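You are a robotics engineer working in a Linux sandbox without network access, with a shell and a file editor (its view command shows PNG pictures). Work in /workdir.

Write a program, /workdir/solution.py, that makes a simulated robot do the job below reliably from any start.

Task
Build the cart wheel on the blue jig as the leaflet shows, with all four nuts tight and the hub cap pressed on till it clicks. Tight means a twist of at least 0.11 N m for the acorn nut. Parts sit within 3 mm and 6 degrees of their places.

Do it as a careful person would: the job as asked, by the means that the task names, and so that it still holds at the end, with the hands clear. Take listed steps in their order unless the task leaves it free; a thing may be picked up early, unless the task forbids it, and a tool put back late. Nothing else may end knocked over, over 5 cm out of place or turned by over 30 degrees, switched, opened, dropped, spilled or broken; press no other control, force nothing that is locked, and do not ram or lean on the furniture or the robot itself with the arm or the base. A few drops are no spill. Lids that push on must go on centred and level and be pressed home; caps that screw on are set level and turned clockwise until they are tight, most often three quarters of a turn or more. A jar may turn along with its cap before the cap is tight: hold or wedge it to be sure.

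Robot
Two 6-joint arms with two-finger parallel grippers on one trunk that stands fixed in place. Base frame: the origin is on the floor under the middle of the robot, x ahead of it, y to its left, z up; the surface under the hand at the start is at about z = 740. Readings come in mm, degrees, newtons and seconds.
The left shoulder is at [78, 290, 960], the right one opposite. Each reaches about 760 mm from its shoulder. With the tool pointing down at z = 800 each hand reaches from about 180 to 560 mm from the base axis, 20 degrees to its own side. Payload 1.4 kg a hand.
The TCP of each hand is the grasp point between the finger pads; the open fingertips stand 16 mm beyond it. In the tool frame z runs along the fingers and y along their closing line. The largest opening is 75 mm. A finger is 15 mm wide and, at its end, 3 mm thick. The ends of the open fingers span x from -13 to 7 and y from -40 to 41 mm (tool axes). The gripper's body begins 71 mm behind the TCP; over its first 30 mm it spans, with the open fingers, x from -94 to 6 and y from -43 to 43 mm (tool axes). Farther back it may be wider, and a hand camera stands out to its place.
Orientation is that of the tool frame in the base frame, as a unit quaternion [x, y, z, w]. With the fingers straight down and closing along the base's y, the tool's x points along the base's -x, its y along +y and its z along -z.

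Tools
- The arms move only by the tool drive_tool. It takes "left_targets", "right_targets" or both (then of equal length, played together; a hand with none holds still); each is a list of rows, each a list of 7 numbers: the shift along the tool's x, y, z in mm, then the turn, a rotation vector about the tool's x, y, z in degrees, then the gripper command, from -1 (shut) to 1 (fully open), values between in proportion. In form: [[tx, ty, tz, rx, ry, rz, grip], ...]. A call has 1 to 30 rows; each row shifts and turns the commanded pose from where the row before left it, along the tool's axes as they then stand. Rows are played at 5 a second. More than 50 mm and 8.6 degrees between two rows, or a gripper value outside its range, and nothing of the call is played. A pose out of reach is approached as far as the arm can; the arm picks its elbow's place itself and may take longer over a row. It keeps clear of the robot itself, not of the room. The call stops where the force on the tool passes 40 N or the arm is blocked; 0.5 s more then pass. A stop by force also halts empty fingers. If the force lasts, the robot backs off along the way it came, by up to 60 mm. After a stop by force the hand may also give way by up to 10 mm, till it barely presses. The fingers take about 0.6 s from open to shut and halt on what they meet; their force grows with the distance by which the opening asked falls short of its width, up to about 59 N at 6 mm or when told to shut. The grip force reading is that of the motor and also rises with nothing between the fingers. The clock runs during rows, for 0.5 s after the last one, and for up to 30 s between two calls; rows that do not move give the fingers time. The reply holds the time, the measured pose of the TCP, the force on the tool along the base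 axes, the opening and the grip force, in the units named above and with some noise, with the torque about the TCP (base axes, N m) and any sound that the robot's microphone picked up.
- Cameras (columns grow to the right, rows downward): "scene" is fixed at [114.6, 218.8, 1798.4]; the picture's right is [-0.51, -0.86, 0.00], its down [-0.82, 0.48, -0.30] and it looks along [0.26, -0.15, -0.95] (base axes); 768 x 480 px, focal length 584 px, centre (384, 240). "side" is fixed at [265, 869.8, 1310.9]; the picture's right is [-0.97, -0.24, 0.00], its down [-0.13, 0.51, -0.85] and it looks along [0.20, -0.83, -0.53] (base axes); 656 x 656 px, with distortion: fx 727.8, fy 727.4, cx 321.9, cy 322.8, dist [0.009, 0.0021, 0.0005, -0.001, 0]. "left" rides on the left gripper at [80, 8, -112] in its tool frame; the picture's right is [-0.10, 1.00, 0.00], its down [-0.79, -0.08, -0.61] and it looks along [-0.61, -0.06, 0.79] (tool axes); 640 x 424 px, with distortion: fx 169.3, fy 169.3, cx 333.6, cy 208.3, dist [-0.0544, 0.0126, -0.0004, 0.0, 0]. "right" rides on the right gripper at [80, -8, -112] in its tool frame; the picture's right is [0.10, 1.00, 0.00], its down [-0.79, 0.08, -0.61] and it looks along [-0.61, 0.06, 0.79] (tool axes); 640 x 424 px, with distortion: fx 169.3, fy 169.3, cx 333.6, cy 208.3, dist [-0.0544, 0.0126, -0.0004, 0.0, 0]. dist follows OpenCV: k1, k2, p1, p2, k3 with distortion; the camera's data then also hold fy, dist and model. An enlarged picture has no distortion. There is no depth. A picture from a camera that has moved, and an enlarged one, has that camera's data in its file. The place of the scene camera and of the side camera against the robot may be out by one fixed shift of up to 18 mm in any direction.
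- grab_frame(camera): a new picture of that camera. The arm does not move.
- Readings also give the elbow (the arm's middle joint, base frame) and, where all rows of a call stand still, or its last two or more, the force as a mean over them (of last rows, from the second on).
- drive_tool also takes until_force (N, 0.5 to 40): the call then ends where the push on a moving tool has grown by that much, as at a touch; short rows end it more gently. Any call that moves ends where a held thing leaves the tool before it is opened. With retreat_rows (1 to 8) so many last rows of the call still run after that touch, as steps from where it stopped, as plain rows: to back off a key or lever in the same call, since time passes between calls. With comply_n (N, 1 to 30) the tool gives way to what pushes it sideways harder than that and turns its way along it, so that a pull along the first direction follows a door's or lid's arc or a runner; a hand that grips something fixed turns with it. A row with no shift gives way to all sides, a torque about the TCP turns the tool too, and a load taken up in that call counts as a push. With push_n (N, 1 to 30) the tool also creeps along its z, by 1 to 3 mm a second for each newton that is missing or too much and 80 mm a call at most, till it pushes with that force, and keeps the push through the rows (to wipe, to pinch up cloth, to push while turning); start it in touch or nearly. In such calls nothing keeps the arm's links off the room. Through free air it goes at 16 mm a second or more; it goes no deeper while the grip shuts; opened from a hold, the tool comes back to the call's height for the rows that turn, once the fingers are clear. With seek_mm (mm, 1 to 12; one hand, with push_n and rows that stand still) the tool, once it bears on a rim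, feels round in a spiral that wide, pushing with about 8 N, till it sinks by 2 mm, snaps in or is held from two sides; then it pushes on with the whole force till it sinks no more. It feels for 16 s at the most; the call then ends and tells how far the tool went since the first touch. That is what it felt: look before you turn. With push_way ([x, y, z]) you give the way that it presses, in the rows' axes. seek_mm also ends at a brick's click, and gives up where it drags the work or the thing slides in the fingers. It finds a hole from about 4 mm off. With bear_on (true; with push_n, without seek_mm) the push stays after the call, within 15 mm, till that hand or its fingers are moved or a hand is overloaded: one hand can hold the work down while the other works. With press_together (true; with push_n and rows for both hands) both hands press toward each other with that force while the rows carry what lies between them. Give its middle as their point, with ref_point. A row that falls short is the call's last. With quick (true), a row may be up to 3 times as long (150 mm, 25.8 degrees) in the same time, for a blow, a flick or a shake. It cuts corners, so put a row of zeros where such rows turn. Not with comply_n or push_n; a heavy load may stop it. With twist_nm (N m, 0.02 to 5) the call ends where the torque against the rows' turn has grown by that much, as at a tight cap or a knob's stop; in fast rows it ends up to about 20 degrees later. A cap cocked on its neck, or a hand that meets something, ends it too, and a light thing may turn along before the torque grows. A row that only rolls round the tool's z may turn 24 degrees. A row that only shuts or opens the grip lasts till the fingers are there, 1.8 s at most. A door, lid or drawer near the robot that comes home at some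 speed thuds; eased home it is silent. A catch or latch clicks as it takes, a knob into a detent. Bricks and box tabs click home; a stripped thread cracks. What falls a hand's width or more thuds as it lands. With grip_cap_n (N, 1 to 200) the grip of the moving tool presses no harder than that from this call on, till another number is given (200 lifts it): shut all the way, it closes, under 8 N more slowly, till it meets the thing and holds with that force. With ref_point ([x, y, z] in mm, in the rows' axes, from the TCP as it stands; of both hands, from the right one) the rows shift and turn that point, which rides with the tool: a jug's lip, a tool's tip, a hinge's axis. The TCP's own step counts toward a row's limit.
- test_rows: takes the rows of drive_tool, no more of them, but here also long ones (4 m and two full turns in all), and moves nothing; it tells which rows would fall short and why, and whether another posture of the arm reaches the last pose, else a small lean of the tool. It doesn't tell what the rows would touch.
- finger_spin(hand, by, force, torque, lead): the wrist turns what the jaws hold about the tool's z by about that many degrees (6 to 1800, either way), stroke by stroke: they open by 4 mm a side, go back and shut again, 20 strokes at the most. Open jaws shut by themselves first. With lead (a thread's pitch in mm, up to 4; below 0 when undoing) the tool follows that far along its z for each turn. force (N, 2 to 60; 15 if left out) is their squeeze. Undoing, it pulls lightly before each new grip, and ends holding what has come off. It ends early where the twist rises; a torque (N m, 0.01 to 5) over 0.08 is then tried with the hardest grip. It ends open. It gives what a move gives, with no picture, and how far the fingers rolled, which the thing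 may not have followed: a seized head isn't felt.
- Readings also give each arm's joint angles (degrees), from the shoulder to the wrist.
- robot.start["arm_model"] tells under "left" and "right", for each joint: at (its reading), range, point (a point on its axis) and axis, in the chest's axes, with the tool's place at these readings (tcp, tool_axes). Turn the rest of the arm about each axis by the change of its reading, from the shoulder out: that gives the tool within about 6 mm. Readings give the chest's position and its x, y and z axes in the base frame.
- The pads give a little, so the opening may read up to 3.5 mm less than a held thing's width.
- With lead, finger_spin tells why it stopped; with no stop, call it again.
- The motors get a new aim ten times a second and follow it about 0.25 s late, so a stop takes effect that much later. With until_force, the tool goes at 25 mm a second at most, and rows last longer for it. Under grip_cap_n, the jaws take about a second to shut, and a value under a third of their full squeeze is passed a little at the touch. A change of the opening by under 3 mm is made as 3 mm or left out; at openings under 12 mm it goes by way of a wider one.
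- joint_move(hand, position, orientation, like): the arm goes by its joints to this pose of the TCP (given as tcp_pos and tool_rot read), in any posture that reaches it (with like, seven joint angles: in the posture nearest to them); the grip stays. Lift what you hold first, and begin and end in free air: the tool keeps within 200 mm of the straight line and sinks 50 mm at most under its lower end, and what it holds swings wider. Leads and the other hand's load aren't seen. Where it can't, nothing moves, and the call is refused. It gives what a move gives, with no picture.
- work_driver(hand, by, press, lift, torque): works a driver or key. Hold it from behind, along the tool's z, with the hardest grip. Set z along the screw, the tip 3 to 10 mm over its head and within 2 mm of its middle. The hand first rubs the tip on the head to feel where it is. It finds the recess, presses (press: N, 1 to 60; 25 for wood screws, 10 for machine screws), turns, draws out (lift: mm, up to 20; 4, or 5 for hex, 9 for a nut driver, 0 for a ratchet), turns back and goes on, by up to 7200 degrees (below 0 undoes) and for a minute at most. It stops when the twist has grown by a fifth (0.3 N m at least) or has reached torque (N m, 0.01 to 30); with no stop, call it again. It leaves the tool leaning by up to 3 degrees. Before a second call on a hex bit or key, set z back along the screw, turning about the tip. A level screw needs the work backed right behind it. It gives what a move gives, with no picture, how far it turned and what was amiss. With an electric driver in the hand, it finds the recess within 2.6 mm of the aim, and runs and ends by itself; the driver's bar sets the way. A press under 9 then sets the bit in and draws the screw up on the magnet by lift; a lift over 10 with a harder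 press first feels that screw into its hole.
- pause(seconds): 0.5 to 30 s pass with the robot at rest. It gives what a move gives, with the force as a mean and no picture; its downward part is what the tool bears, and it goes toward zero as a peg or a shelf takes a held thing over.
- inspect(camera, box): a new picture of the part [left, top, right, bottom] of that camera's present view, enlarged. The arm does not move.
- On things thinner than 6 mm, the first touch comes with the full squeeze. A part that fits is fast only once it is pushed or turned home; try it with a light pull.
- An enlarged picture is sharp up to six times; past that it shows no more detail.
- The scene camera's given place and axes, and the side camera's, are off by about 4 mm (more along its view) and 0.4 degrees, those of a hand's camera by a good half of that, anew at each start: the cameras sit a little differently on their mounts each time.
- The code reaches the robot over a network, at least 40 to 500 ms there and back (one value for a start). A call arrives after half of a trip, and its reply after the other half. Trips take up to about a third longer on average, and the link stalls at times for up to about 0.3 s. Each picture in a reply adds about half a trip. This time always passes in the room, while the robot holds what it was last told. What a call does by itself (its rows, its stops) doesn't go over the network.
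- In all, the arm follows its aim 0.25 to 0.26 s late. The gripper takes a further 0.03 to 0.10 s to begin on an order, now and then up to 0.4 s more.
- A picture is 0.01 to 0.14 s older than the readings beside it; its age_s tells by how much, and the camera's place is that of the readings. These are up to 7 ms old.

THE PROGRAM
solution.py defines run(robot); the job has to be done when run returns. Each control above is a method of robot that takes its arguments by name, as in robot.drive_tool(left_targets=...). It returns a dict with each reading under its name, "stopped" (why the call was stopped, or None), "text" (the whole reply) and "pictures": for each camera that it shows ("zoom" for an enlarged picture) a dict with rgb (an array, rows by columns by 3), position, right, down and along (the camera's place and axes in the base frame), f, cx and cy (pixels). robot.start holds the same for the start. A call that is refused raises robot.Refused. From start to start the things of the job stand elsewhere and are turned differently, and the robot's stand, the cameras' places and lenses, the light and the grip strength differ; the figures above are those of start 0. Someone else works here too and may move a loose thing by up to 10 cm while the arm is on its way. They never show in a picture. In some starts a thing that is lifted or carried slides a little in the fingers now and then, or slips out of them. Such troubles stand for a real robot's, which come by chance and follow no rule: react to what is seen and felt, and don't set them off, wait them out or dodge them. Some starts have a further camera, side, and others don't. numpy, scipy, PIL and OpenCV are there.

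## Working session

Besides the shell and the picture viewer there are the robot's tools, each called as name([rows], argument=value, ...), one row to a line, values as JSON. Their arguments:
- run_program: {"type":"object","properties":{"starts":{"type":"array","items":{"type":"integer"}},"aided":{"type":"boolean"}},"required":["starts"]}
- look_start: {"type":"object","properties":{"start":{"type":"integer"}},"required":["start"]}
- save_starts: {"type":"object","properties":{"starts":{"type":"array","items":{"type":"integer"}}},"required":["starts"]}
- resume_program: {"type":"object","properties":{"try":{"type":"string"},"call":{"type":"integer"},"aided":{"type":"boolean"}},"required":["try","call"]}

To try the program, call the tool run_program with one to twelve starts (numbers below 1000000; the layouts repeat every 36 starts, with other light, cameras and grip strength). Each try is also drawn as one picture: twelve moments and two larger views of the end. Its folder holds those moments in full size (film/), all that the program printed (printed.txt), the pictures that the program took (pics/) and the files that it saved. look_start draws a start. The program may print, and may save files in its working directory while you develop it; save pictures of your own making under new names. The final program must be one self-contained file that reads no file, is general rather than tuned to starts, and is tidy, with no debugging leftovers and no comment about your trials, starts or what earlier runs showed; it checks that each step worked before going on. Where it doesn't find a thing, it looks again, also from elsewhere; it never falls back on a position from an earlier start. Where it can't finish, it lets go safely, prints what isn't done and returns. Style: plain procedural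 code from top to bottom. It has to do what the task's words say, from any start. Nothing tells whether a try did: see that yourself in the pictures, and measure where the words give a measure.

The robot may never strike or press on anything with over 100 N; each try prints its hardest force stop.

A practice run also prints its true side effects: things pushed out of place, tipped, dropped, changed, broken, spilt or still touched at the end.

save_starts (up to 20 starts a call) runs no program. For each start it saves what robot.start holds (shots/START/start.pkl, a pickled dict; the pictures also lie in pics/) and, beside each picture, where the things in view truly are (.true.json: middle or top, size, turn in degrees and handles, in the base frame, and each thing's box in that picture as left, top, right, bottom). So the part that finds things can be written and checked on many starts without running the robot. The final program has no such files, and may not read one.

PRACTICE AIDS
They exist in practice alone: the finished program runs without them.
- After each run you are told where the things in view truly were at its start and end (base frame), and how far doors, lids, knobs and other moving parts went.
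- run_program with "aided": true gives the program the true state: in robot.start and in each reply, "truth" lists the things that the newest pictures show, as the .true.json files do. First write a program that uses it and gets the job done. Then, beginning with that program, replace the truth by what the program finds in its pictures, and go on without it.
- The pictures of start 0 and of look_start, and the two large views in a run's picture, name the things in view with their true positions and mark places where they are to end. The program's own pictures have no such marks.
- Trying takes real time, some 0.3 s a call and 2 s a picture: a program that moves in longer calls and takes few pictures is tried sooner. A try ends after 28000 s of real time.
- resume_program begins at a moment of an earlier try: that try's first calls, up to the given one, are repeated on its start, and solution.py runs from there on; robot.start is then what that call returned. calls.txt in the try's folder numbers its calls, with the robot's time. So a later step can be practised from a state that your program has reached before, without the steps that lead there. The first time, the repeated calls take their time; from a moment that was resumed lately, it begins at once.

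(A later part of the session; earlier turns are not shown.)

```bash
cd /workdir && cat src/p5_setup.py src/p6_survey.py src/dbg.py dev/steps.py
```

```text
# ---------------------------------------------------------------- getting to know the arms

def wake(robot):
    world.update(robot=robot, jig=None, loose=[], built=[])
    for hand in SIDE:
        picture, tool = robot.start['pictures'][hand], read_tool(robot.start, hand)
        q, mount = solve_joints(hand, tool), inv(tool) @ camera_frame(picture)
        arms[hand] = {'q': q, 'aim': q, 'side': np.zeros(6), 'play': np.zeros(6), 'opening': 75.0, 'held': None,
                      'lead': np.array([-FRICTION, FRICTION]), 'errors': np.zeros(len(ERROR_SIZES)),
                      'patch': np.eye(4), 'sightings': [], 'mount': mount,
                      'lens': {'f': picture['f'], 'k': picture.get('dist', (0, 0)),
                               'centre': np.array([picture['cx'], picture['cy']]),
                               'size': np.array(picture['rgb'].shape[1::-1])}}
    take_readings(robot.start)


def heading(hand, point):
    """The direction from the arm's foot to the point."""
    return np.arctan2(point[1] - 300 * SIDE[hand], point[0] - 60) / RAD


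def within_reach(hand, point, yaw, tilt):
    """A hand pose at the point, leaning by tilt or as much more as it takes to get there."""
    poses = [pose(pointing(yaw, t), point) for t in np.arange(tilt, 56, 3)]
    return next((p for p in poses if joint_room(hand, p) > 4), poses[-1])


def raised(hand, target):
    """The target, raised until the hand and what it holds pass over all that stands on the table."""
    held = arms[hand]['held']
    lowest = apply(target, hand_points(hand, 0))[:, 2].min()
    if held:
        lowest = min(lowest, (target @ held['pose'])[2, 3])
    return shift(z=max(TABLE + 105 - lowest, 0)) @ target


def travel(hand, target, opening=None):
    """Up, over and down to the target; the other hand makes room first."""
    gap = hand_pose(OTHER[hand])[:3, 3] - target[:3, 3]
    if -gap[1] * SIDE[hand] < 165 and norm(gap[:2]) < 330:
        park(OTHER[hand])
    arms[hand]['patch'] = np.eye(4)
    stops = [hand_pose(hand)]
    for stop in (raised(hand, stops[0]), raised(hand, target), target):
        if norm(untwist(inv(stops[-1]) @ stop)) > 4:
            stops.append(stop)
    move(hand, *(stops[1:] or [target]), opening=opening)


def park(hand):
    travel(hand, pose(pointing(0, 8), (330, 380 * SIDE[hand], TABLE + 190)))


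def blue_patch(view):
    """The outline of the largest blue area."""
    tone = tones(cv2.GaussianBlur(view['rgb'], (0, 0), 1.2)) - wood_tone(view)
    mask = cv2.morphologyEx((tone[..., 2] - tone[..., 1] > 0.66).astype('u1'), cv2.MORPH_OPEN, np.ones((3, 3)))
    contours = cv2.findContours(mask, cv2.RETR_EXTERNAL, cv2.CHAIN_APPROX_SIMPLE)[0]
    hulls = [cv2.convexHull(contour) for contour in contours]
    areas = [cv2.contourArea(on_plane(view, hull[:, 0], TABLE + 10)[:, :2].astype('f4')) for hull in hulls]
    fitting = [(cv2.contourArea(hull), i) for i, hull in enumerate(hulls) if 0.4 < areas[i] / 170 ** 2 < 2.2]
    return hulls[max(fitting)[1]] if fitting else None


def onto_blue(view, hull):
    """Corrects the view's pose until the jig's plate lies on the blue area."""
    rim = apply(world['jig']['pose'], np.vstack([np.linspace(a, b, 7)[1:-1] for a, b in loop(PLATE - [0, 0, 3])]))
    start, spread, step = view['pose'], np.array([15, 15, 10, 3, 3, 4]), np.zeros(6)

    def distances(six):
        spots = pixels(view, apply(inv(start @ twist(six) @ view['mount']), rim))
        return np.array([cv2.pointPolygonTest(hull, (float(u), float(v)), True) for u, v in spots]) / 3
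    for _ in range(12):
        miss = distances(step)
        rows = np.array([(distances(step + 0.1 * e) - miss) / 0.1 for e in np.eye(6)]).T
        weight = 1 / np.sqrt(1 + miss ** 2)
        step -= np.linalg.solve(rows.T @ (rows * weight[:, None]) + np.diag(spread ** -2.0),
                                rows.T @ (weight * miss) + step / spread ** 2)
    view['pose'] = start @ twist(step)


def find_jig():
    for hand, x, y in itertools.product(SIDE, (380, 440), (120, 0, 240)):
        spot = (x, y * SIDE[hand], TABLE + 230)
        travel(hand, within_reach(hand, spot, 0, 18))
        view = picture_of(hand, [110, 20, 530, 298])
        hull = blue_patch(view)
        if hull is not None:
            middle, sides, turn = cv2.minAreaRect(on_plane(view, hull[:, 0], TABLE + 7)[:, :2].astype('f4'))
            if 130 < min(sides) and max(sides) < 230:
                world['jig'] = thing_of('jig', pose(rz(wrap(turn, 90)), (*middle, TABLE)))
                return
    raise Trouble('the blue jig was not found')


def record(view):
    """Keeps the view's measured pose for the arm's error model."""
    arm = arms[view['hand']]
    arm['sightings'].append((arm['q'].copy(), arm['play'].copy(), inv(world['jig']['pose']) @ view['pose']))
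    fit_errors(view['hand'])


def measure_fingers(hand):
    """Finds where the camera truly sits against the fingers."""
    arm = arms[hand]
    for turn in (0, 15, -15, 30):
        move(hand, within_reach(hand, (360, (480 - 2 * abs(turn)) * SIDE[hand], TABLE + 140), turn, 5))
        view = look(hand, apply(hand_pose(hand), (-5, 0, 5)), 130)
        fingers = {'kind': 'fingers', 'holder': None, 'pose': view['pose'], 'shape': finger_shape(arm['width'])}
        for reach, step, blur in ((7, 0.7, 3.0), (2, 0.25, 2.0)):
            shifts = grid(*((way, reach, step) for way in np.eye(3)))
            fingers['pose'] = best_shift([view], [fingers], shifts, blur=blur)[0] @ fingers['pose']
        fit([view], [fingers], [(fingers, [3, 3, 3, 0.15, 0.15, 0.15])])
        dbg('fingers', hand, fingers['match'], untwist(inv(view['pose']) @ fingers['pose']))  #D
        if fingers['match'] > 0.85:
            arm['mount'] = inv(fingers['pose']) @ eye_of(view)
            return
    raise Trouble(f'the {hand} camera could not measure its fingers')


def align(view, things, point, reach, screens=()):
    """Shifts the view's pose square to its ray, so that the things' edges roughly meet the picture's."""
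    step = max(2.5 * apply(inv(eye_of(view)), point)[2] / view['f'], reach / 14)
    view['pose'] = inv(best_shift([view], things, across_grid(view, point, reach, step), screens, 2.5)[0]) @ view['pose']


def calibrate(hand):
    """Measures the hand's true pose against the jig in a round of postures."""
    jig, s, arm = world['jig'], SIDE[hand], arms[hand]
    postures = [(-130, 70, 200, 0, 18), (-90, 40, 140, -35, 28), (-50, 20, 130, 30, 35), (-170, -20, 130, 25, 15),
                (-190, 110, 120, -20, 10), (-130, 230, 160, -40, 15), (-70, 330, 170, -35, 20),
                (0, 220, 140, -15, 35), (-70, 60, 125, 5, 25)]
    for x, y, z, yaw, tilt in postures:
        spot = jig['pose'][:3, 3] + [x, y * s, z]
        travel(hand, within_reach(hand, spot, heading(hand, spot) + yaw * s, tilt))
        view = look(hand, apply(jig['pose'], (0, 0, 20)), 420 if len(arm['sightings']) < 2 else 300)
        if view is None:
            continue
        guess = view['pose']
        for by_colour in ((True,) if len(arm['sightings']) < 2 else (False, True)):
            view['pose'] = guess
            hull = blue_patch(view) if by_colour else None
            if hull is not None:
                onto_blue(view, hull)
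            align(view, [jig], jig['pose'][:3, 3], 9)
            fit([view], [jig], [(view, [8, 8, 8, 3, 3, 3])], reaches=(16, 10, 6, 3, 2, 2))
            dbg('cal', hand, by_colour, jig['match'], jig['count'], untwist(inv(guess) @ view['pose']))  #D
            if jig['match'] > 0.65 and jig['count'] > 120:
                record(view)
                break
    if len(arm['sightings']) < 5:
        raise Trouble(f'the {hand} camera could not measure the jig')


def get_ready():
    for hand in SIDE:
        park(hand)
        measure_fingers(hand)
    find_jig()
    for hand in SIDE:
        calibrate(hand)
        if hand == 'left':
            foot = twist(arms[hand]['errors'][:6] * [1, 1, 0, 0, 0, 1])
            world['jig']['pose'] = inv(foot) @ world['jig']['pose']
            arms[hand]['errors'][[0, 1, 5]] = 0
            fit_errors(hand)
        park(hand)


# ---------------------------------------------------------------- finding the parts

# kind: how many there are, their colour, height of their foot and of their face, inner and outer radius, symmetry
KINDS = {
    'tyre': (1, 'dark', 0, 40, 68, 100, 0),
    'red rim half': (1, 'red', 0, 30, 0, 66, 90),
    'white rim half': (1, 'white', 0, 10, 20, 68, 90),
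    'cap': (1, 'dark', 0, 20, 0, 20, 0),
    'seal': (1, 'orange', 0, 7, 7, 16, 0),
    'lower bearing': (1, 'metal', 0, 10, 6, 16, 0),
    'upper bearing': (1, 'metal', 0, 10, 6, 16, 0),
    'spacer': (1, 'yellow', 0, 16, 0, 10, 0),
    'washer': (4, 'yellow', 17, 19, 0, 9, 0),
    'nut': (4, 'metal', 0, 18, 0, 7, 60),
    'bolt': (4, 'metal', 0, 10, 0, 7, 60),
}
LOOKOUTS = [(410, 230, 5), (410, 420, 5), (410, 50, 8), (540, 380, 22), (540, 170, 22), (330, 330, 0), (330, 110, 0),
            (480, 520, 15), (520, 20, 25)]
CELL = 2.0


def tones(rgb):
    """Brightness, redness and blueness, all as logarithms."""
    r, g, b = np.moveaxis(np.log(rgb.astype('f4') + 10), -1, 0)
    return np.stack([(r + g + b) / 3, r - g, b - g], -1)


def colour_share(tone, colour):
    """How much tones, taken against that of the wood, are of the colour (0 to 1)."""
    def above(value, level, width):
        return np.clip((value - level) / width + 0.5, 0, 1)
    light, red, blue = np.moveaxis(tone, -1, 0)
    grey = above(blue - red, 0.3, 0.2)
    return {'dark': grey * above(-light, 0.35, 0.3),
            'white': grey * above(light, 0.1, 0.2),
            'metal': np.maximum(grey, above(-light, 0.8, 0.3)),
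            'red': above(red, 0.25, 0.2) * above(blue, 0.1, 0.2),
            'orange': above(red, 0.15, 0.12) * above(-blue, 0.05, 0.15),
            'yellow': above(-blue, 0.2, 0.16),
            'wood': above(-abs(blue), -0.22, 0.1) * above(-abs(red), -0.14, 0.08)}[colour]


def wood_tone(view):
    tone = tones(view['rgb'][::4, ::4]).reshape(-1, 3)
    warm = (tone[:, 1] > 0.08) & (tone[:, 1] < 0.45) & (tone[:, 2] < -0.15)
    return np.median(tone[warm] if warm.sum() > 200 else tone, axis=0)


def silhouette_mask(view, things):
    """The parts of the picture that these things, the fingers and the palm cover."""
    mask = np.zeros(view['rgb'].shape[:2], 'u1')
    bodies = [apply(view['pose'], p) for part in FINGER for p in both_fingers(part, view['width'])]
    bodies.append(apply(view['pose'], PALM * [1, 1, 0] + [0, 0, -71]))
    for thing in things:
        if thing['kind'] == 'jig':
            bodies.append(apply(thing['pose'], np.vstack([PLATE, corners(4, 172, 0.0), corners(4, 80, 60.0)])))
        for x, y, _, outer, low, high in thing['shape']['tubes']:
            bodies.append(apply(thing['pose'], np.vstack([corners(16, 2 * outer + 5, z) for z in (low, high)]) + [x, y, 0]))
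    for body in bodies:
        seen = apply(inv(eye_of(view)), body)
        if seen[:, 2].min() > 10:
            cv2.fillConvexPoly(mask, cv2.convexHull(pixels(view, seen).astype('i4')), 1)
    return cv2.dilate(mask, np.ones((3, 3)))


def candidates(view, kind, known):
    """Places on the table where the picture has the kind's colour in about its size, best first."""
    _, colour, _, face, inner, outer, _ = KINDS[kind]
    eye = eye_of(view)
    cells = np.arange(-380, 380, CELL)
    ground = np.stack(np.meshgrid(cells + eye[0, 3] + 80, cells + eye[1, 3], [TABLE + face], indexing='ij'), -1)[:, :, 0]
    spots = pixels(view, apply(inv(eye), ground))
    open_ground = in_picture(view, spots) * (sample(silhouette_mask(view, known), spots) == 0).astype('f4')
    tone = sample(tones(cv2.GaussianBlur(view['rgb'], (0, 0), 0.7)), spots) - wood_tone(view)
    radius = np.hypot(*np.meshgrid(*[np.arange(-int(outer / CELL) - 14, int(outer / CELL) + 15) * CELL] * 2))

    def mean(values, low, high, least):
        kernel = ((radius >= low) & (radius <= high)).astype('f4')
        return (cv2.filter2D((values * open_ground).astype('f4'), -1, kernel / kernel.sum())
                / np.maximum(cv2.filter2D(open_ground, -1, kernel / kernel.sum()), least))
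    share = colour_share(tone, colour)
    score = mean(share, inner, outer, 0.8) - mean(share, outer + 12, outer + 26, 0.2)
    score *= mean(colour_share(tone, 'wood'), outer + 12, outer + 26, 0.2) > 0.55
    score *= norm(ground[..., :2] - eye[:2, 3] - [80, 0], axis=-1) < 250
    peaks = (score > (0.2 if outer < 12 else 0.4)) & (score == cv2.dilate(score, np.ones((9, 9))))
    return [ground[i, j] for i, j in sorted(np.argwhere(peaks), key=lambda at: -score[at[0], at[1]])[:9]]


def locate(views, thing, reach, screens=(), turn=None, rise=6):
    """Corrects the pose of an upright thing, which lies within reach, rise and turn of where it is thought to be."""
    size, symmetry = KINDS[thing['kind']][5:]
    turn = symmetry / 2 if turn is None else turn
    start, eye = thing['pose'], eye_of(views[0])
    ray = unit(start[:3, 3] - eye[:3, 3])
    depth = apply(inv(eye), start[:3, 3])[2]
    step, far = max(2.2 * depth / views[0]['f'], reach / 14), np.hypot(reach, rise)
    shifts = across_grid(views[0], start[:3, 3], far, step)[:, None] + grid((ray, far, step * depth / (size + 5)))
    slack = min(step * depth / (size + 5) / 2, far)
    shifts = shifts[(norm(shifts[..., :2], axis=-1) < reach + slack) & (abs(shifts[..., 2]) < rise + slack)]
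    trials = []
    for yaw in np.arange(-turn, turn + 0.1, 4 if size > 50 else 10) if symmetry else [0]:
        thing['pose'] = start @ pose(rz(yaw))
        step_by, score = best_shift(views, [thing], shifts, screens)
        trials.append((score, step_by @ thing['pose']))
    thing['pose'] = max(trials, key=lambda trial: trial[0])[1]
    fit(views, [thing], [(thing, [3, 3, rise / 2, 0.7, 0.7, 6 if symmetry else 0])], screens, reaches=(7, 4, 3, 2, 2))
    return thing['match']


def identify(view, spot, colour, size, screens):
    """The kind of part of that colour and about that size that best explains the picture at the spot."""
    trials = []
    for kind, (_, own_colour, foot, _, _, outer, _) in KINDS.items():
        if own_colour == colour and 0.35 < outer / size < 2.8:
            thing = thing_of(kind, pose(at=(*spot[:2], TABLE + foot)))
            locate([view], thing, 8 + outer / 5, screens, rise=8)
            trials.append(thing)
    dbg('identify', spot, [(t['kind'], round(t['match'], 2), t['count']) for t in trials])  #D
    return max(trials, key=lambda thing: thing['match'])


def everything():
    return [world['jig'], *world['built'], *world['loose']]


def missing():
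    have = [thing['kind'] for thing in everything()] + [arm['held']['kind'] for arm in arms.values() if arm['held']]
    return [kind for kind in KINDS if have.count(kind) < KINDS[kind][0]]


def scan(hand):
    """Adds the missing parts that the hand's camera sees from where it is."""
    view = picture_of(hand, [90, 0, 550, 305])
    tried = []
    for kind in KINDS:
        _, colour, _, _, _, outer, _ = KINDS[kind]
        for spot in candidates(view, kind, everything()) if kind in missing() else []:
            near = [thing['pose'][:2, 3] for thing in world['loose']] + [at for at, was in tried if was == colour]
            if kind not in missing() or any(norm(spot[:2] - at) < 14 for at in near):
                continue
            tried.append((spot[:2], colour))
            close = look(hand, spot, 3.4 * outer + 30)
            thing = close and identify(close, spot, colour, outer, everything())
            if thing and thing['match'] > 0.5 and thing['kind'] in missing():
                thing['pose'][2, 3] = TABLE + KINDS[thing['kind']][2]
                world['loose'].append(thing)


def survey(near=None, wanted=None):
    """Looks over the table from one lookout after the other, until nothing wanted is missing."""
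    spots = [(hand, np.array([x, y * SIDE[hand], TABLE + 225]), tilt) for x, y, tilt in LOOKOUTS for hand in SIDE]
    if near is not None:
        spots.sort(key=lambda spot: norm(spot[1][:2] - near[:2]))
    for hand, spot, tilt in spots:
        if not any(kind == wanted or wanted is None for kind in missing()):
            return
        travel(hand, within_reach(hand, spot, 0, tilt))
        scan(hand)


# ---------------------------------------------------------------- DEV
import pickle, time, os, copy
np.set_printoptions(precision=2, suppress=True, linewidth=200)
DEV = dict(calls=0, pics=0, fits=0, t=0, log=open('log.txt', 'a', buffering=1), t0=time.time())
def dbg(*a):
    print(f"[{DEV['calls']}|{DEV['t']:.0f}s]", *[f'{x:.2f}' if isinstance(x, (float, np.floating)) else x for x in a], file=DEV['log'])
class Spy:
    def __init__(s, r): s.r = r; s.start = r.start
    def __getattr__(s, name):
        def call(**kw):
            out = getattr(s.r, name)(**kw); DEV['calls'] += 1; DEV['t'] = out.get('time', DEV['t'])
            if name in ('inspect', 'grab_frame'): DEV['pics'] += 1
            else:
                DEV['reply'] = out
                for l in out['text'].split('\n'):
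                    if not l.startswith(('time', 'left_', 'right_', 'chest', 'left joints', 'right joints')): dbg('   >>', l[:300])
            if 'truth' in out: DEV['truth'] = out['truth']
            return out
        return call
_picture_of, _fit = picture_of, fit
def picture_of(hand, box):
    v = _picture_of(hand, box); v['n'] = DEV['pics']; v['call'] = DEV['calls']; return v
def lite(x):
    if isinstance(x, dict) and 'rgb' in x: return {k: copy.deepcopy(v) for k, v in x.items() if k not in ('rgb', 'slopes', 'fingers')}
    return {k: copy.deepcopy(v) for k, v in x.items() if k != 'shape'}
def keep(tag, views, things=(), **more):
    with open('views.pkl', 'ab') as f:
        pickle.dump(dict(tag=tag, views=[lite(v) for v in views if v], things=[lite(t) for t in things], mounts={h: arms[h]['mount'] for h in arms}, **more), f)
def fit(views, things, free, screens=(), **kw):
    allt = [*things, *screens]; items = [*views, *allt]
    pre = [lite(x) for x in items]
    _fit(views, things, free, screens, **kw)
    DEV['fits'] += 1
    keep('fit', views, allt, n=len(things), pre=pre, free=[([x is i for x in items].index(True), s) for i, s in free], kw=kw, call=DEV['calls'], id=DEV['fits'])
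def checkpoint(name):
    w = {k: v for k, v in world.items() if k != 'robot'}
    pickle.dump((w, arms, DEV['calls']), open(f'state_{name}.pkl', 'wb')); dbg('CHECKPOINT', name, f"real {time.time()-DEV['t0']:.0f} cpu {time.process_time():.0f}")
def restore(robot, path):
    w, a, DEV['calls'] = pickle.load(open(path, 'rb')); world.update(w, robot=robot); arms.update(a)
    for t in [world['jig'], *world['loose'], *world['built'], *[x['held'] for x in arms.values() if x['held']]]: t['shape'] = SHAPES[t['kind']]
    for t in world['built']:
        if 'seat' in t and t['kind']!='nut': t['seat']=pose(t['seat'][:3,:3],(*t['seat'][:2,3],world['jig']['pose'][2,3]+SEATS[t['kind']][0])); count_in(t)
STEPS=[*[('bolt',s) for s in STUDS],('lower bearing',),('spacer',),('red rim half',),('upper bearing',),('tyre',),('white rim half',),*[('washer',s) for s in STUDS],*[('nut',s) for s in STUDS],('seal',),('cap',)]
def run(robot):
    if FROM: restore(Spy(robot),f'/workdir/runs/{FROM}.pkl')
    else:
        wake(Spy(robot)); get_ready(); checkpoint('cal')
        survey(); dbg('missing',missing()); checkpoint('0')
    for t in world['loose']: t['pose'][2,3]=TABLE+KINDS[t['kind']][2]
    try:
        for i in range(len(world['built']),UPTO):
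            dbg('STEP',i,STEPS[i]);build_in(*STEPS[i]);checkpoint(str(i+1))
    except Trouble as e: dbg('TROUBLE',e)
```

```bash
cd /workdir && cat src/p7_pick.py
```

```text
# ---------------------------------------------------------------- taking a part

# kind: width between the pads, distance of their middle from the axis, height of the fingers' lowest corner, squeeze
GRIPS = {
    'bolt': (8, 0, 8.5, 200),
    'lower bearing': (28, 0, 4, 200),
    'spacer': (18.6, 0, 14, 200),
    'red rim half': (33, 0, 37, 200),
    'upper bearing': (33, 0, 6, 200),
    'tyre': (41.5, 83, 20, 200),
    'white rim half': (9.8, 58.6, 4.7, 200),
    'washer': (19, 0, 1.1, 200),
    'nut': (13.9, 0, 5, 200),
    'seal': (32, 0, 2.8, 20),
    'cap': (39.4, 0, 13, 30),
}
# The white half is pinched aslant, so that the outer finger bears on both its flange and the foot of its wall.
SLANTS = {'white rim half': 34}
WEIGHTS = {'tyre': 3.5, 'red rim half': 1.8, 'white rim half': 1.4}
YAWS = np.arange(-100, 101, 5)


def grasp_at(kind, place, yaw, tilt, side, above=0, spare=0):
    """The hand's pose at that height over its hold on a part, with the fingers open by spare more than its width."""
    _, aside, height, _ = GRIPS[kind]
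    slant = SLANTS.get(kind, 0)
    corner = [1 if kind == 'washer' else -3, side * (aside + above * np.tan(slant * RAD)), height + above + spare / 2 * np.sin(slant * RAD)]
    return pose(rz(yaw) @ rx(-side * slant) @ pointing(0, tilt), place[:3, 3] + rz(yaw) @ corner) @ shift(*-CORNER)


def merit(hand, target, opening, things):
    """How well a hand pose suits: 0 at best, under -10 where it cannot be used."""
    q = joints_for(hand, target)
    room = min((q - LOWEST).min(), (HIGHEST - q).min())
    if room < 1:
        return -99.0
    points = apply(target, hand_points(hand, opening))
    high = points[:, 2] > points[:, 2].min() + 22
    tips, body = clearance(points[~high], things), clearance(points[high], things)
    across = -(SIDE[hand] * (points[:, 1] - world['jig']['pose'][1, 3])).min()
    return (1.2 * min(room - 9, 0) + 0.1 * min(room - 25, 0) + 0.2 * min(q[2] - 55, 0)
            + 0.5 * min(tips - 5, 0) + 8 * min(tips - 0.5, 0) + min(body - 12, 0) + 0.15 * min(110 - across, 0)
            - 0.03 * abs(q[4] - 90) - 0.01 * abs(q[5]))


def best_swing(merits):
    """Worth, first yaw and last yaw of the best clockwise swing by a whole number of a nut's flats."""
    return max((merits[first:first + n + 1].min() + n / 4, YAWS[first + n], YAWS[first])
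               for n in (12, 24) for first in range(len(YAWS) - n))


def choose_grasp(thing, seat, like=None):
    """The hand, and its yaw, tilt and side, that suit best both where the part lies and at its seat."""
    kind, place = thing['kind'], thing['pose']
    seat = shift(z=SEATS[kind][2]) @ seat
    width, aside = GRIPS[kind][:2]
    symmetry = KINDS[kind][6]
    around = [other for other in everything() if other is not thing]
    yaws = YAWS if kind != 'nut' else wrap(yaw_of(place) + 30, 60) + np.arange(-60, 61, 60)
    ways = list(itertools.product(SIDE, range(0 if kind in SLANTS else 12, 55, 6), (1, -1) if aside else (0,)))
    if like:
        yaws = yaws[abs(yaws - like[1]) <= max(15, abs(yaws - like[1]).min())]
        ways = [way for way in ways if way[0] == like[0] and abs(way[1] - like[2]) < 7 and way[2] == like[3]]
    best = (-np.inf,)
    for hand, tilt, side in ways:
        here = np.array([merit(hand, grasp_at(kind, place, yaw, tilt, side, 0, 14), width + 14, around) for yaw in yaws])
        if here.max() < best[0]:
            continue
        there = np.array([merit(hand, grasp_at(kind, seat, yaw, tilt, side, 0, 10), width + 10, assembly()) for yaw in YAWS])
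        for yaw, score in zip(yaws, here):
            fitting = abs(wrap(YAWS - yaw_of(seat) - yaw + yaw_of(place), symmetry or 5)) < 2.6
            score += there[fitting].max() if kind != 'nut' else best_swing(there)[0]
            score -= 0.05 * tilt
            best = max(best, (score, hand, yaw, tilt, side))
    dbg('grasp', kind, best)  #D
    if best[0] < -45:
        raise Trouble(f'no hand can take the {kind}')
    return best[1:]


def assembly():
    """The jig and the parts on it that can still be seen."""
    covered = ('lower bearing', 'spacer') if any(thing['kind'] == 'upper bearing' for thing in world['built']) else ()
    return [world['jig'], *(thing for thing in world['built'] if thing['kind'] not in covered)]


def find_again(hand, thing, reach, rise, turn=None):
    """Measures a loose part against the hand. It is known to stand on the table, which corrects the hand's height."""
    foot, face, _, outer, _ = KINDS[thing['kind']][2:]
    view = look(hand, apply(thing['pose'], (0, 0, (face - foot) * 0.6)), 2.4 * outer + 2 * reach + 22)
    trial = dict(thing)
    if not view or locate([view], trial, reach, [t for t in everything() if t is not thing], turn, rise) < 0.45:
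        dbg('find_again failed', trial.get('match'))  #D
        return False
    x, y, z = trial['pose'][:3, 3]
    dbg('find_again', thing['kind'], trial['match'], trial['count'], untwist(inv(thing['pose']) @ trial['pose']))  #D
    arms[hand]['patch'] = shift(z=TABLE + foot - z) @ arms[hand]['patch']
    thing['pose'] = pose(rz(yaw_of(trial['pose'])), (x, y, TABLE + foot))
    return True


def play_in_hand(thing, size=1.0):
    """The ways in which a held part can lie otherwise than thought: along the pads, and turned about its axis."""
    kind, back = thing['kind'], thing['pose'][:3, :3].T
    loose = 1.5 if GRIPS[kind][1] else 0.15
    ways = block_diag(back * [1.5, loose, 1.5], back * [2 * loose, 3, 2 * loose])
    return size * np.c_[ways, [0, 0, 0, 0, 0, 4 if KINDS[kind][6] else 0]]


def measure_held(views, part, screens=()):
    """Measures a held part: where it was, and failing that farther round and turned between the pads."""
    start, place = part['pose'], place_of(part, views)
    axes = (place @ inv(start))[:3, [0, 2]].T
    pivot = shift(*CORNER * [0, 0, 0.7])
    turns = [(0, tilt, 0) for tilt in (0, 4, -4, 8, -8, 14, -14, 22, -22)]
    if GRIPS[part['kind']][1]:
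        spins = (0, 3, -3, 6, -6) if KINDS[part['kind']][6] else (0,)
        turns = list(itertools.product(np.arange(-6, 7, 2), (0, 3, -3), spins))
    best, match = start, 0.37
    for reach, turns in ((2.4, [(0, 0, 0)]), (9, turns)):
        shifts, trials = grid(*((way, reach, reach / (6 if reach < 3 else 13)) for way in axes)), []
        for roll, tilt, spin in turns:
            part['pose'] = pivot @ pose(rx(roll) @ ry(tilt)) @ inv(pivot) @ start @ pose(rz(spin))
            step_by, score = best_shift(views, [part], shifts, screens)
            trials.append((score - norm((roll, tilt, spin)) / 400, start @ inv(place) @ step_by @ place_of(part, views)))
        part['pose'] = max(trials, key=lambda trial: trial[0])[1]
        fit(views, [part], [(part, play_in_hand(part))], screens, reaches=(6, 4, 3, 2, 2))
        if part['match'] > match + 0.08:
            best, match = part['pose'], part['match']
        if match > 0.75:
            break
    part.update(pose=best, match=match)
    return best is not start


def measure_built(views, part, screens):
    """Measures a part that has been set in, and rests anywhere on the way to its seat."""
    kind, start = part['kind'], part['pose']
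    reach = SEATS[kind][1] / 2 + 2
    shifts = grid(((1, 0, 0), 0.8, 0.8), ((0, 1, 0), 0.8, 0.8), ((0, 0, 1), reach, 0.6)) + [0, 0, reach - 2]
    part['pose'] = part['seat'] @ pose(rz(yaw_of(start) - yaw_of(part['seat'])))
    part['pose'] = best_shift(views, [part], shifts, screens)[0] @ part['pose']
    fit(views, [part], [(part, [1, 1, 1.5, 2, 2, 4 if KINDS[kind][6] else 0])], screens, reaches=(6, 4, 3, 2, 2))
    if part['match'] < 0.4:
        part['pose'] = start
    return part['match'] > 0.4


def close_on(hand, kind, target):
    """Shuts the fingers. Where they stand aslant, the hand sinks meanwhile, so that the lower one stays low."""
    width, _, _, squeeze = GRIPS[kind]
    if kind in SLANTS:
        path = line_to(hand, hand_pose(hand), shift(z=-3) @ target, 2)
        follow(hand, path, np.linspace(arms[hand]['opening'], width + 4, len(path)), free=False)
    set_fingers(hand, 0, 5, grip_cap_n=squeeze)


def land_astride(hand, thing, way):
    """Sets the fingertips down on what a flat part lies on, on both sides of its middle."""
    for _ in range(4):
        target = grasp_at(thing['kind'], thing['pose'], *way)
        corner = apply(target, CORNER)
        start = shift(*-3 * shoulder_way(hand, corner)[0]) @ target
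        if miss_of(hand, start, CORNER)[2] > 1.5:
            move(hand, start, pace=3, free=False)
        settle(hand, start, CORNER, (0.8, 0.8, 1.2, 2, 2, 3))
        sink(hand, corner, 3.5 - miss_of(hand, target, CORNER)[2])
        if not find_again(hand, thing, 3, 3):
            return
        miss = miss_of(hand, grasp_at(thing['kind'], thing['pose'], *way), CORNER)[:3] @ rz(way[0])
        dbg('   landed', miss)  #D
        if abs(miss[0]) < 1.5 and abs(miss[1]) < 2 and miss[2] > -0.8:
            return


def holds(hand, kind):
    return -4.5 < arms[hand]['width'] - GRIPS[kind][0] < 3


def take(thing, seat):
    """Picks the part up and tells with which hand; None if it was not where it had been seen."""
    kind = thing['kind']
    width, _, height, squeeze = GRIPS[kind]
    hand, *way = choose_grasp(thing, seat)
    arm, top, spare = arms[hand], max(tube[5] for tube in thing['shape']['tubes']), 8 if kind == 'washer' else 16
    travel(hand, grasp_at(kind, thing['pose'], *way, top - height + 35), min(width + 30, 75))
    if not find_again(hand, thing, 14, 16, 8 if KINDS[kind][5] > 50 else None):
        return None
    _, *way = choose_grasp(thing, seat, (hand, *way))
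    for above, reach, allowed in ((top - height + 8, 6, 2.5), (4, 3, 1.2)):
        target = grasp_at(kind, thing['pose'], *way, above, spare)
        move(hand, target, pace=10, opening=width + spare)
        settle(hand, target, CORNER, (allowed, allowed, 2, 2, 2, 2), 3)
        if not find_again(hand, thing, reach, reach, 5):
            return None
    if kind == 'washer':
        land_astride(hand, thing, way)
    else:
        settle(hand, grasp_at(kind, thing['pose'], *way, 0, spare), CORNER, (1.2, 1.2, 0.7, 1.5, 1.5, 1.5))
    target = grasp_at(kind, thing['pose'], *way)
    dbg('at grasp', miss_of(hand, target, CORNER))  #D
    close_on(hand, kind, target)
    dbg('closed', arm['width'], miss_of(hand, target, CORNER), arm['force'])  #D
    if not holds(hand, kind):
        relax(hand, width + spare)
        move(hand, grasp_at(kind, thing['pose'], *way, top - height + 20), pace=8)
        return None
    world['loose'] = [other for other in world['loose'] if other is not thing]
    held = inv(target if GRIPS[kind][1] else hand_pose(hand)) @ thing['pose']
    held[1, 3] = (inv(target) @ thing['pose'])[1, 3]
    thing.update(holder=hand, pose=held)
    arm['held'] = thing
    move(hand, shift(z=25) @ hand_pose(hand), pace=8)
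    view = look(hand, place_of(thing)[:3, 3], 2.4 * KINDS[kind][5] + 30)
    before = thing['pose']  #D
    measure_held([view], thing)
    dbg('in hand', arm['width'], thing['match'], thing['count'], untwist(inv(before) @ thing['pose']), arm['force'])  #D
    return hand
```

```bash
cd /workdir && cat src/p8_place.py
```

```text
# ---------------------------------------------------------------- setting a part in

# kind: height of its seat on the jig, height over the seat at which it meets its guide, and to which it is led
SEATS = {
    'bolt': (35.9, 4.6, 0),
    'lower bearing': (12.8, 59.5, 0),
    'spacer': (24.8, 47.5, 0),
    'red rim half': (10.7, 17, 0),
    'upper bearing': (54, 18.3, 7),
    'tyre': (14, 28.5, 13),
    'white rim half': (44.3, 21.7, 11),
    'washer': (47.3, 10.5, 1),
    'nut': (50.3, 7.8, 7),
    'seal': (66, 6.3, 0),
    'cap': (50, 24, 10),
}

PITCH = 1.25
TIGHT = 0.35    # N m as read, of which the joints' friction takes up to half

# kind: radius and height at which the fingertips press on it, and their opening
PRESSES = {
    'upper bearing': (0, 12, 17),
    'tyre': (83, 41, 0),
    'white rim half': (65, 14.6, 0),
    'seal': (0, 7, 17),
    'cap': (0, 30.2, 8),
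}


def adopt(view):
    """Takes the view's measured pose for that of its hand."""
    arm = arms[view['hand']]
    if min(norm(arm['q'] - q) for q, _, _ in arm['sightings']) > 10:
        record(view)
    arm['patch'] = view['pose'] @ inv(model_pose(view['hand'], arm['q'], arm['play']))


def watch(hand):
    """Sets the hand's camera to look at the jig from the side."""
    spot = world['jig']['pose'][:3, 3] + [-10, 200 * SIDE[hand], 128]
    target = within_reach(hand, spot, heading(hand, spot), 25)
    if norm(untwist(inv(target) @ hand_pose(hand))) > 20:
        travel(hand, target, 0)


def sight(part, reach=3):
    """Both cameras measure their hands and the part, held or not, against what is built."""
    fixed, size = [thing for thing in assembly() if thing is not part], KINDS[part['kind']][5]
    covered = any(thing['kind'] == 'red rim half' for thing in fixed)
    span = 2.2 * size + 110 if size > 50 else 150 if covered else 115
    views = [view for view in (look(hand, apply(place_of(part), (0, 0, -3)), span) for hand in SIDE) if view]
    for view in views:
        align(view, fixed, place_of(part)[:3, 3], reach, [part])
    playing = [(thing, [0.3, 0.3, 0, 0, 0, 0.3]) for thing in fixed if thing['kind'] == 'white rim half']
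    fit(views, fixed, [(view, [2, 2, 2, 0.5, 0.5, 0.5]) for view in views] + playing, [part])
    before = part['pose']  #D
    was = [hand_pose(v['hand']) for v in views]  #D
    for view in views:
        adopt(view)
    found = (measure_held if part['holder'] else measure_built)(views, part, fixed)
    dbg('sight', DEV['fits'], [(t['kind'][:3], round(t['match'], 2), t['count']) for t in (*fixed, part) if t['count'] > 100 or t is part], untwist(inv(before) @ part['pose']), *[untwist(inv(w) @ v['pose'])[:3] for w, v in zip(was, views)])  #D
    return found


def facing(part, seat, yaw):
    """The seat, turned so that the hand holds the part on it with that yaw."""
    return seat @ pose(rz(yaw - yaw_of(over(part, seat, 0))))


def swing_of(nut, seat):
    """The hand's first and last yaw in a stroke that turns the nut."""
    others = [thing for thing in assembly() if thing is not nut]
    return best_swing(np.array([merit(nut['holder'], over(nut, facing(nut, seat, yaw), 0), 26, others) for yaw in YAWS]))[1:]


def turned_seat(part, seat):
    """The seat, turned to that one of its equal positions which suits the holding hand best."""
    kind, hand = part['kind'], part['holder']
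    if kind == 'nut':
        return facing(part, seat, swing_of(part, seat)[0])
    seats = [seat @ pose(rz(yaw)) for yaw in range(0, 360, KINDS[kind][6] or 5)]
    return max(seats, key=lambda turned: merit(hand, over(part, turned, SEATS[kind][2]), GRIPS[kind][0] + 10, assembly())
               - 3 * out_of_sight(hand, over(part, turned, SEATS[kind][1]), apply(seat, (0, 0, SEATS[kind][1]))))


def out_of_sight(hand, target, point):
    """Whether the hub hides the point from the hand's camera."""
    hub = shape(tubes=[(0, 20, 0, 68)])
    point, eye = apply(inv(world['jig']['pose']), [point, (target @ arms[hand]['mount'])[:3, 3]])
    return hidden(point[None], eye, hub, 0)[0]


def over(part, seat, height):
    """The hand's pose that holds the part at that height over the seat."""
    return shift(z=height) @ seat @ inv(part['pose'])


def offset(part, seat):
    """Shift and turn of the part from its seat, in the world's axes."""
    place = place_of(part)
    return np.r_[place[:3, 3] - seat[:3, 3], untwist(place @ inv(seat))[3:]]


def line_up(part, seat, entry):
    """Corrects the hand until the part would meet its guide, if the shoulder alone lowered it."""
    kind = part['kind']
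    lean = 1.2 if KINDS[kind][5] > 50 else 2.5
    allowed = np.array([0.7, 0.7, 1.5, lean, lean, {0: 30, 60: 2.2, 90: 0.8}[KINDS[kind][6] * (kind != 'nut')]])
    for nudges in (3, 3, 2, 0):
        sight(part, 3)
        for count in range(nudges + 1):
            miss = offset(part, seat)
            gap = miss[2] - entry
            miss[:3] = *(miss[:3] + shoulder_way(part['holder'], place_of(part)[:3, 3])[0] * gap)[:2], gap - np.clip(gap, 2, 6)
            good = norm(miss / allowed) < 1.5
            if good or count == nudges:
                break
            nudge(part['holder'], -miss, part['pose'][:3, 3], allowed)
        dbg('   line', count, gap, miss)  #D
        if good and count == 0:
            return


def wiggle(part, seat, height, push, shake, turns=2):
    """Presses the part towards that height over its seat, with a small circling force to free it."""
    hand, point = part['holder'], place_of(part)[:3, 3]
    arm, miss, step = arms[hand], offset(part, seat), np.zeros(6)
    wish = -np.r_[1.3 * miss[:2], np.clip(miss[2] - height, 0, 10), miss[3:]]
    rows = jacobian(hand, arm['q'], point)
    if push > 2 or turns == 1:
        step = np.linalg.solve(rows, wish * [0.3, 0.3, 1, 0.5, 0.5, 0])
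    else:
        step[[1, 3, 4]] = np.linalg.solve(rows[:3, [1, 3, 4]], wish[:3])
    arm['side'] = np.eye(6)[1] + np.clip(step, -1, 1) * [0, 0, 1, 0, 0, 0]
    middle = arm['q'] + step + trail(hand, arm['side'])
    send(hand, [middle + bend(hand, point, rz(60 * k) @ [shake * share, 0, -push])
                for k, share in enumerate([0, 0.7, *[1] * (6 * turns - 3), 0.7, 0.4, 0])])


def enter(part, seat):
    """Brings the part onto its guide, with another try wherever it comes to rest beside it."""
    entry = SEATS[part['kind']][1]
    depth, slack = (-0.5, 1.3) if part['kind'] == 'nut' else (2.5, 3)
    for _ in range(8):
        move(part['holder'], over(part, seat, entry + 5), pace=6, free=offset(part, seat)[2] > entry + 3)
        line_up(part, seat, entry)
        sink(part['holder'], place_of(part)[:3, 3], offset(part, seat)[2] - entry + 3.5 + depth / 2)
        for shake in (1, 2, 0):
            sight(part)
            miss = offset(part, seat)
            dbg('   enter', miss, arms[part['holder']]['force'])  #D
            if miss[2] < entry - depth and norm(miss[:2]) < slack:
                return
            if shake == 0 or norm(miss[:2]) > 2.6:
                break
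            wiggle(part, seat, entry - 5, 2, shake)
    raise Trouble(f"the {part['kind']} does not go into its place")


def lead_down(part, seat):
    """Leads the part down its guide as far as the fingers have room, pressing harder while it sticks."""
    height, push = SEATS[part['kind']][2], 1
    while push < 34:
        before = offset(part, seat)[2]
        if before < height + 0.8:
            sight(part)
            before = offset(part, seat)[2]
            if before < height + 0.8:
                return
        wiggle(part, seat, height - 2, push, 1, 1)
        dbg('   lead', push, offset(part, seat), arms[part['holder']]['force'])  #D
        if before - offset(part, seat)[2] < 4:
            push += 3
    sight(part)
    dbg('   led', offset(part, seat), arms[part['holder']]['force'])  #D


def let_go(part, seat):
    """Opens the fingers, draws the hand up and looks where the part has come to rest."""
    hand = part['holder']
    away = unit((hand_pose(hand)[:3, 3] - seat[:3, 3]) * [1, 1, 0]) * np.tan(SLANTS.get(part['kind'], 0) * RAD)
    relax(hand, GRIPS[part['kind']][0] + 12)
    part.update(holder=None, pose=seat, seat=seat)
    arms[hand]['held'] = None
    world['built'].append(part)
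    move(hand, shift(*35 * away[:2], 35) @ hand_pose(hand), pace=8)
    sight(part)
    dbg('RESTS', part['kind'], offset(part, seat), part['match'])  #D


def press(hand, part, spot, opening, force):
    """Presses on a spot of the part with the fingertips."""
    goal = pose(at=spot)
    target = max((pose(pointing(yaw, tilt), spot) @ shift(*-CORNER) for yaw in YAWS for tilt in range(12, 50, 6)),
                 key=lambda p: merit(hand, shift(z=3) @ p, opening, assembly()) + 3 * abs(p[2, 2]))
    tip = {'holder': hand, 'pose': inv(target) @ goal}
    move(hand, over(tip, goal, max(offset(tip, goal)[2], 20)), over(tip, goal, 8), pace=10, opening=opening)
    sight(part)
    settle(hand, over(tip, goal, 4), CORNER, (0.9, 0.9, 2, 3, 3, 5))
    sink(hand, spot, offset(tip, goal)[2] + 2)
    for push in np.linspace(0, force, 5)[1:]:
        wiggle(tip, goal, -3, push, 1, 1)
        dbg('   press', push, offset(tip, goal), arms[hand]['force'])  #D
    relax(hand)
    move(hand, shift(z=30) @ hand_pose(hand), pace=8)
    sight(part)
    dbg('PRESSED', part['kind'], offset(part, part['seat']), part['match'])  #D


def seated(part):
    miss = offset(part, part['seat'])
    return part['match'] > 0.4 and norm(miss[:2]) < 2.5 and miss[2] < 1 and norm(miss[3:5]) < 4


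def count_in(part):
    """A part that has been seen on its seat serves as a landmark from then on, unless it is covered."""
    kind, seat = part['kind'], part['seat']
    slack = offset(part, seat)[:2] * (kind in ('tyre', 'white rim half', 'washer'))
    part['pose'] = shift(*slack) @ seat @ pose(rz(yaw_of(part['pose']) - yaw_of(seat)))
    part['shape'] = BUILT_SHAPES.get(kind, part['shape'])


def press_home(hand, part):
    """Presses a part that has stopped short of its seat, on its highest side if it is wide."""
    radius, top, opening = PRESSES[part['kind']]
    for force in (20, 28, 32, 32):
        if seated(part):
            return
        spots = apply(part['pose'], corners(12, 2 * radius, top))
        press(hand, part, spots[spots[:, 2].argmax()], opening, force)


def swing(hand, hold, first, last, step, push=0, **options):
    """Turns the hand about a stud from one yaw to another; hold gives its pose for a yaw."""
    path = [joints_for(hand, hold(first + (last - first) * share)) for share in eased(int(abs(last - first) / step) + 2)]
    pressing = [bend(hand, apply(hold(first), CORNER), [0, 0, -push], q) for q in path]
    return follow(hand, path, extra=pressing, free=False, **options)


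def start_nut(nut, seat):
    """Turns the nut onto its bolt until it holds against a light pull. Returns the seat, turned with it."""
    hand, entry = nut['holder'], SEATS['nut'][1]
    first, last = swing_of(nut, seat)
    for _ in range(6):
        enter(nut, seat)
        swing(hand, lambda yaw: over(nut, facing(nut, seat, yaw), entry - 1.5), first, last, 4, 2.5)
        relax(hand)
        move(hand, shift(z=8) @ hand_pose(hand), pace=3, free=False)
        sight(nut)
        miss = offset(nut, seat)
        dbg('   pulled', first, last, miss)  #D
        if miss[2] < entry + 0.8 and norm(miss[:2]) < 2:
            return facing(nut, seat, yaw_of(hand_pose(hand)))
    raise Trouble('a nut does not catch its thread')


def torque_on(hand, seat):
    """The torque with which the hand turns something clockwise about the seat, its joints' friction included."""
    arm = arms[hand]
    return (arm['moment'] + np.cross(hand_pose(hand)[:3, 3] - seat[:3, 3], arm['force']) / 1000)[2]


def stroke(hand, hold, seat, start, end, step):
    """Grips the nut and turns it in steps. Tells whether it resisted: by its torque, or by prising the jaws apart."""
    set_fingers(hand, 0, 3)
    width = arms[hand]['width']
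    yaws = np.linspace(start, end, int((start - end) / step + 0.7) + 1)
    for first, last in zip(yaws, yaws[1:]) if holds(hand, 'nut') else ():
        swing(hand, hold, first, last, 6 if step > 30 else 4)
        dbg('   stroke', first, yaw_of(hand_pose(hand)), arms[hand]['width'], arms[hand]['moment'][2], torque_on(hand, seat), miss_of(hand, hold(last), CORNER)[:3])  #D
        if torque_on(hand, seat) > TIGHT or arms[hand]['width'] > width + 0.8:
            return True
    return False


def tighten(nut):
    """Turns the nut down stroke by stroke, until it is seated and has resisted in two strokes running."""
    seat, others = nut['seat'], [thing for thing in assembly() if thing is not nut]
    plans = []
    for hand, tilt in itertools.product(SIDE, range(18, 55, 6)):
        worth, *ends = best_swing(np.array([merit(hand, grasp_at('nut', seat, yaw, tilt, 0, 2), 23, others) for yaw in YAWS]))
        plans.append((worth - 0.05 * tilt, hand, tilt, *ends))
    _, hand, tilt, first, last = max(plans)
    dbg('plan', max(plans))  #D
    height, flat = offset(nut, seat)[2], yaw_of(nut['pose']) + 30

    def hold(yaw):
        return grasp_at('nut', seat, yaw, tilt, 0, max(height, 0) + 1)
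    watch(OTHER[hand])
    travel(hand, shift(z=30) @ hold(last), 23)
    sight(nut, 6)
    move(hand, hold(last), pace=8)
    unseen, resisted = 360, False
    for _ in range(3000 // (first - last) + 4):
        start = first + 5 - (first + 5 - flat) % 60
        start += 60 * (start < last + 15)
        swing(hand, hold, yaw_of(hand_pose(hand)), start, 6)
        if (unseen > 300 or resisted) and sight(nut):
            height, unseen = (height + offset(nut, seat)[2]) / 2, 0
            dbg('   nut', height, offset(nut, seat), nut['match'])  #D
        settle(hand, hold(start), CORNER, (2.5, 2.5, 2, 3, 3, 6), 2)
        step = 7 if resisted else 20 if height < 0.9 else 120
        was, resisted = resisted, stroke(hand, hold, seat, start, last, step)
        flat = yaw_of(hand_pose(hand))
        relax(hand, 23)
        unseen, height = unseen + start - flat, height - (start - flat) * PITCH / 360
        nut['pose'] = seat @ pose(rz(flat - 30 - yaw_of(seat)), (0, 0, max(height, 0)))
        if was and resisted and height < 1:
            move(hand, shift(z=35) @ hand_pose(hand), pace=8)
            return
    raise Trouble('a nut does not get tight')


def fetch(kind, seat):
    """Takes a part of that kind and holds it over its seat, the other hand watching."""
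    for _ in range(4):
        parts = [thing for thing in world['loose'] if thing['kind'] == kind]
        if not parts:
            survey(wanted=kind)
            continue
        part = min(parts, key=lambda thing: norm(thing['pose'][:2, 3] - seat[:2, 3]))
        if take(part, seat):
            watch(OTHER[part['holder']])
            seat = turned_seat(part, seat)
            travel(part['holder'], over(part, seat, max(SEATS[kind][1] + 18, PIN_TOP + 12 - SEATS[kind][0])))
            sight(part, 8)
            return part, seat
        world['loose'] = [thing for thing in world['loose'] if thing is not part]
        survey(part['pose'][:3, 3], kind)
    raise Trouble(f'the {kind} could not be taken')


def seat_for(kind, stud=(0, 0)):
    return world['jig']['pose'] @ pose(rz(30 if kind == 'bolt' else 0), (*stud, SEATS[kind][0]))


def build_in(kind, stud=(0, 0)):
    part, seat = fetch(kind, seat_for(kind, stud))
    hand = part['holder']
    if kind == 'nut':
        seat = start_nut(part, seat)
    else:
        enter(part, seat)
        lead_down(part, seat)
    let_go(part, seat)
    if kind == 'nut':
        tighten(part)
    if kind in PRESSES:
        press_home(hand, part)
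    count_in(part)
```

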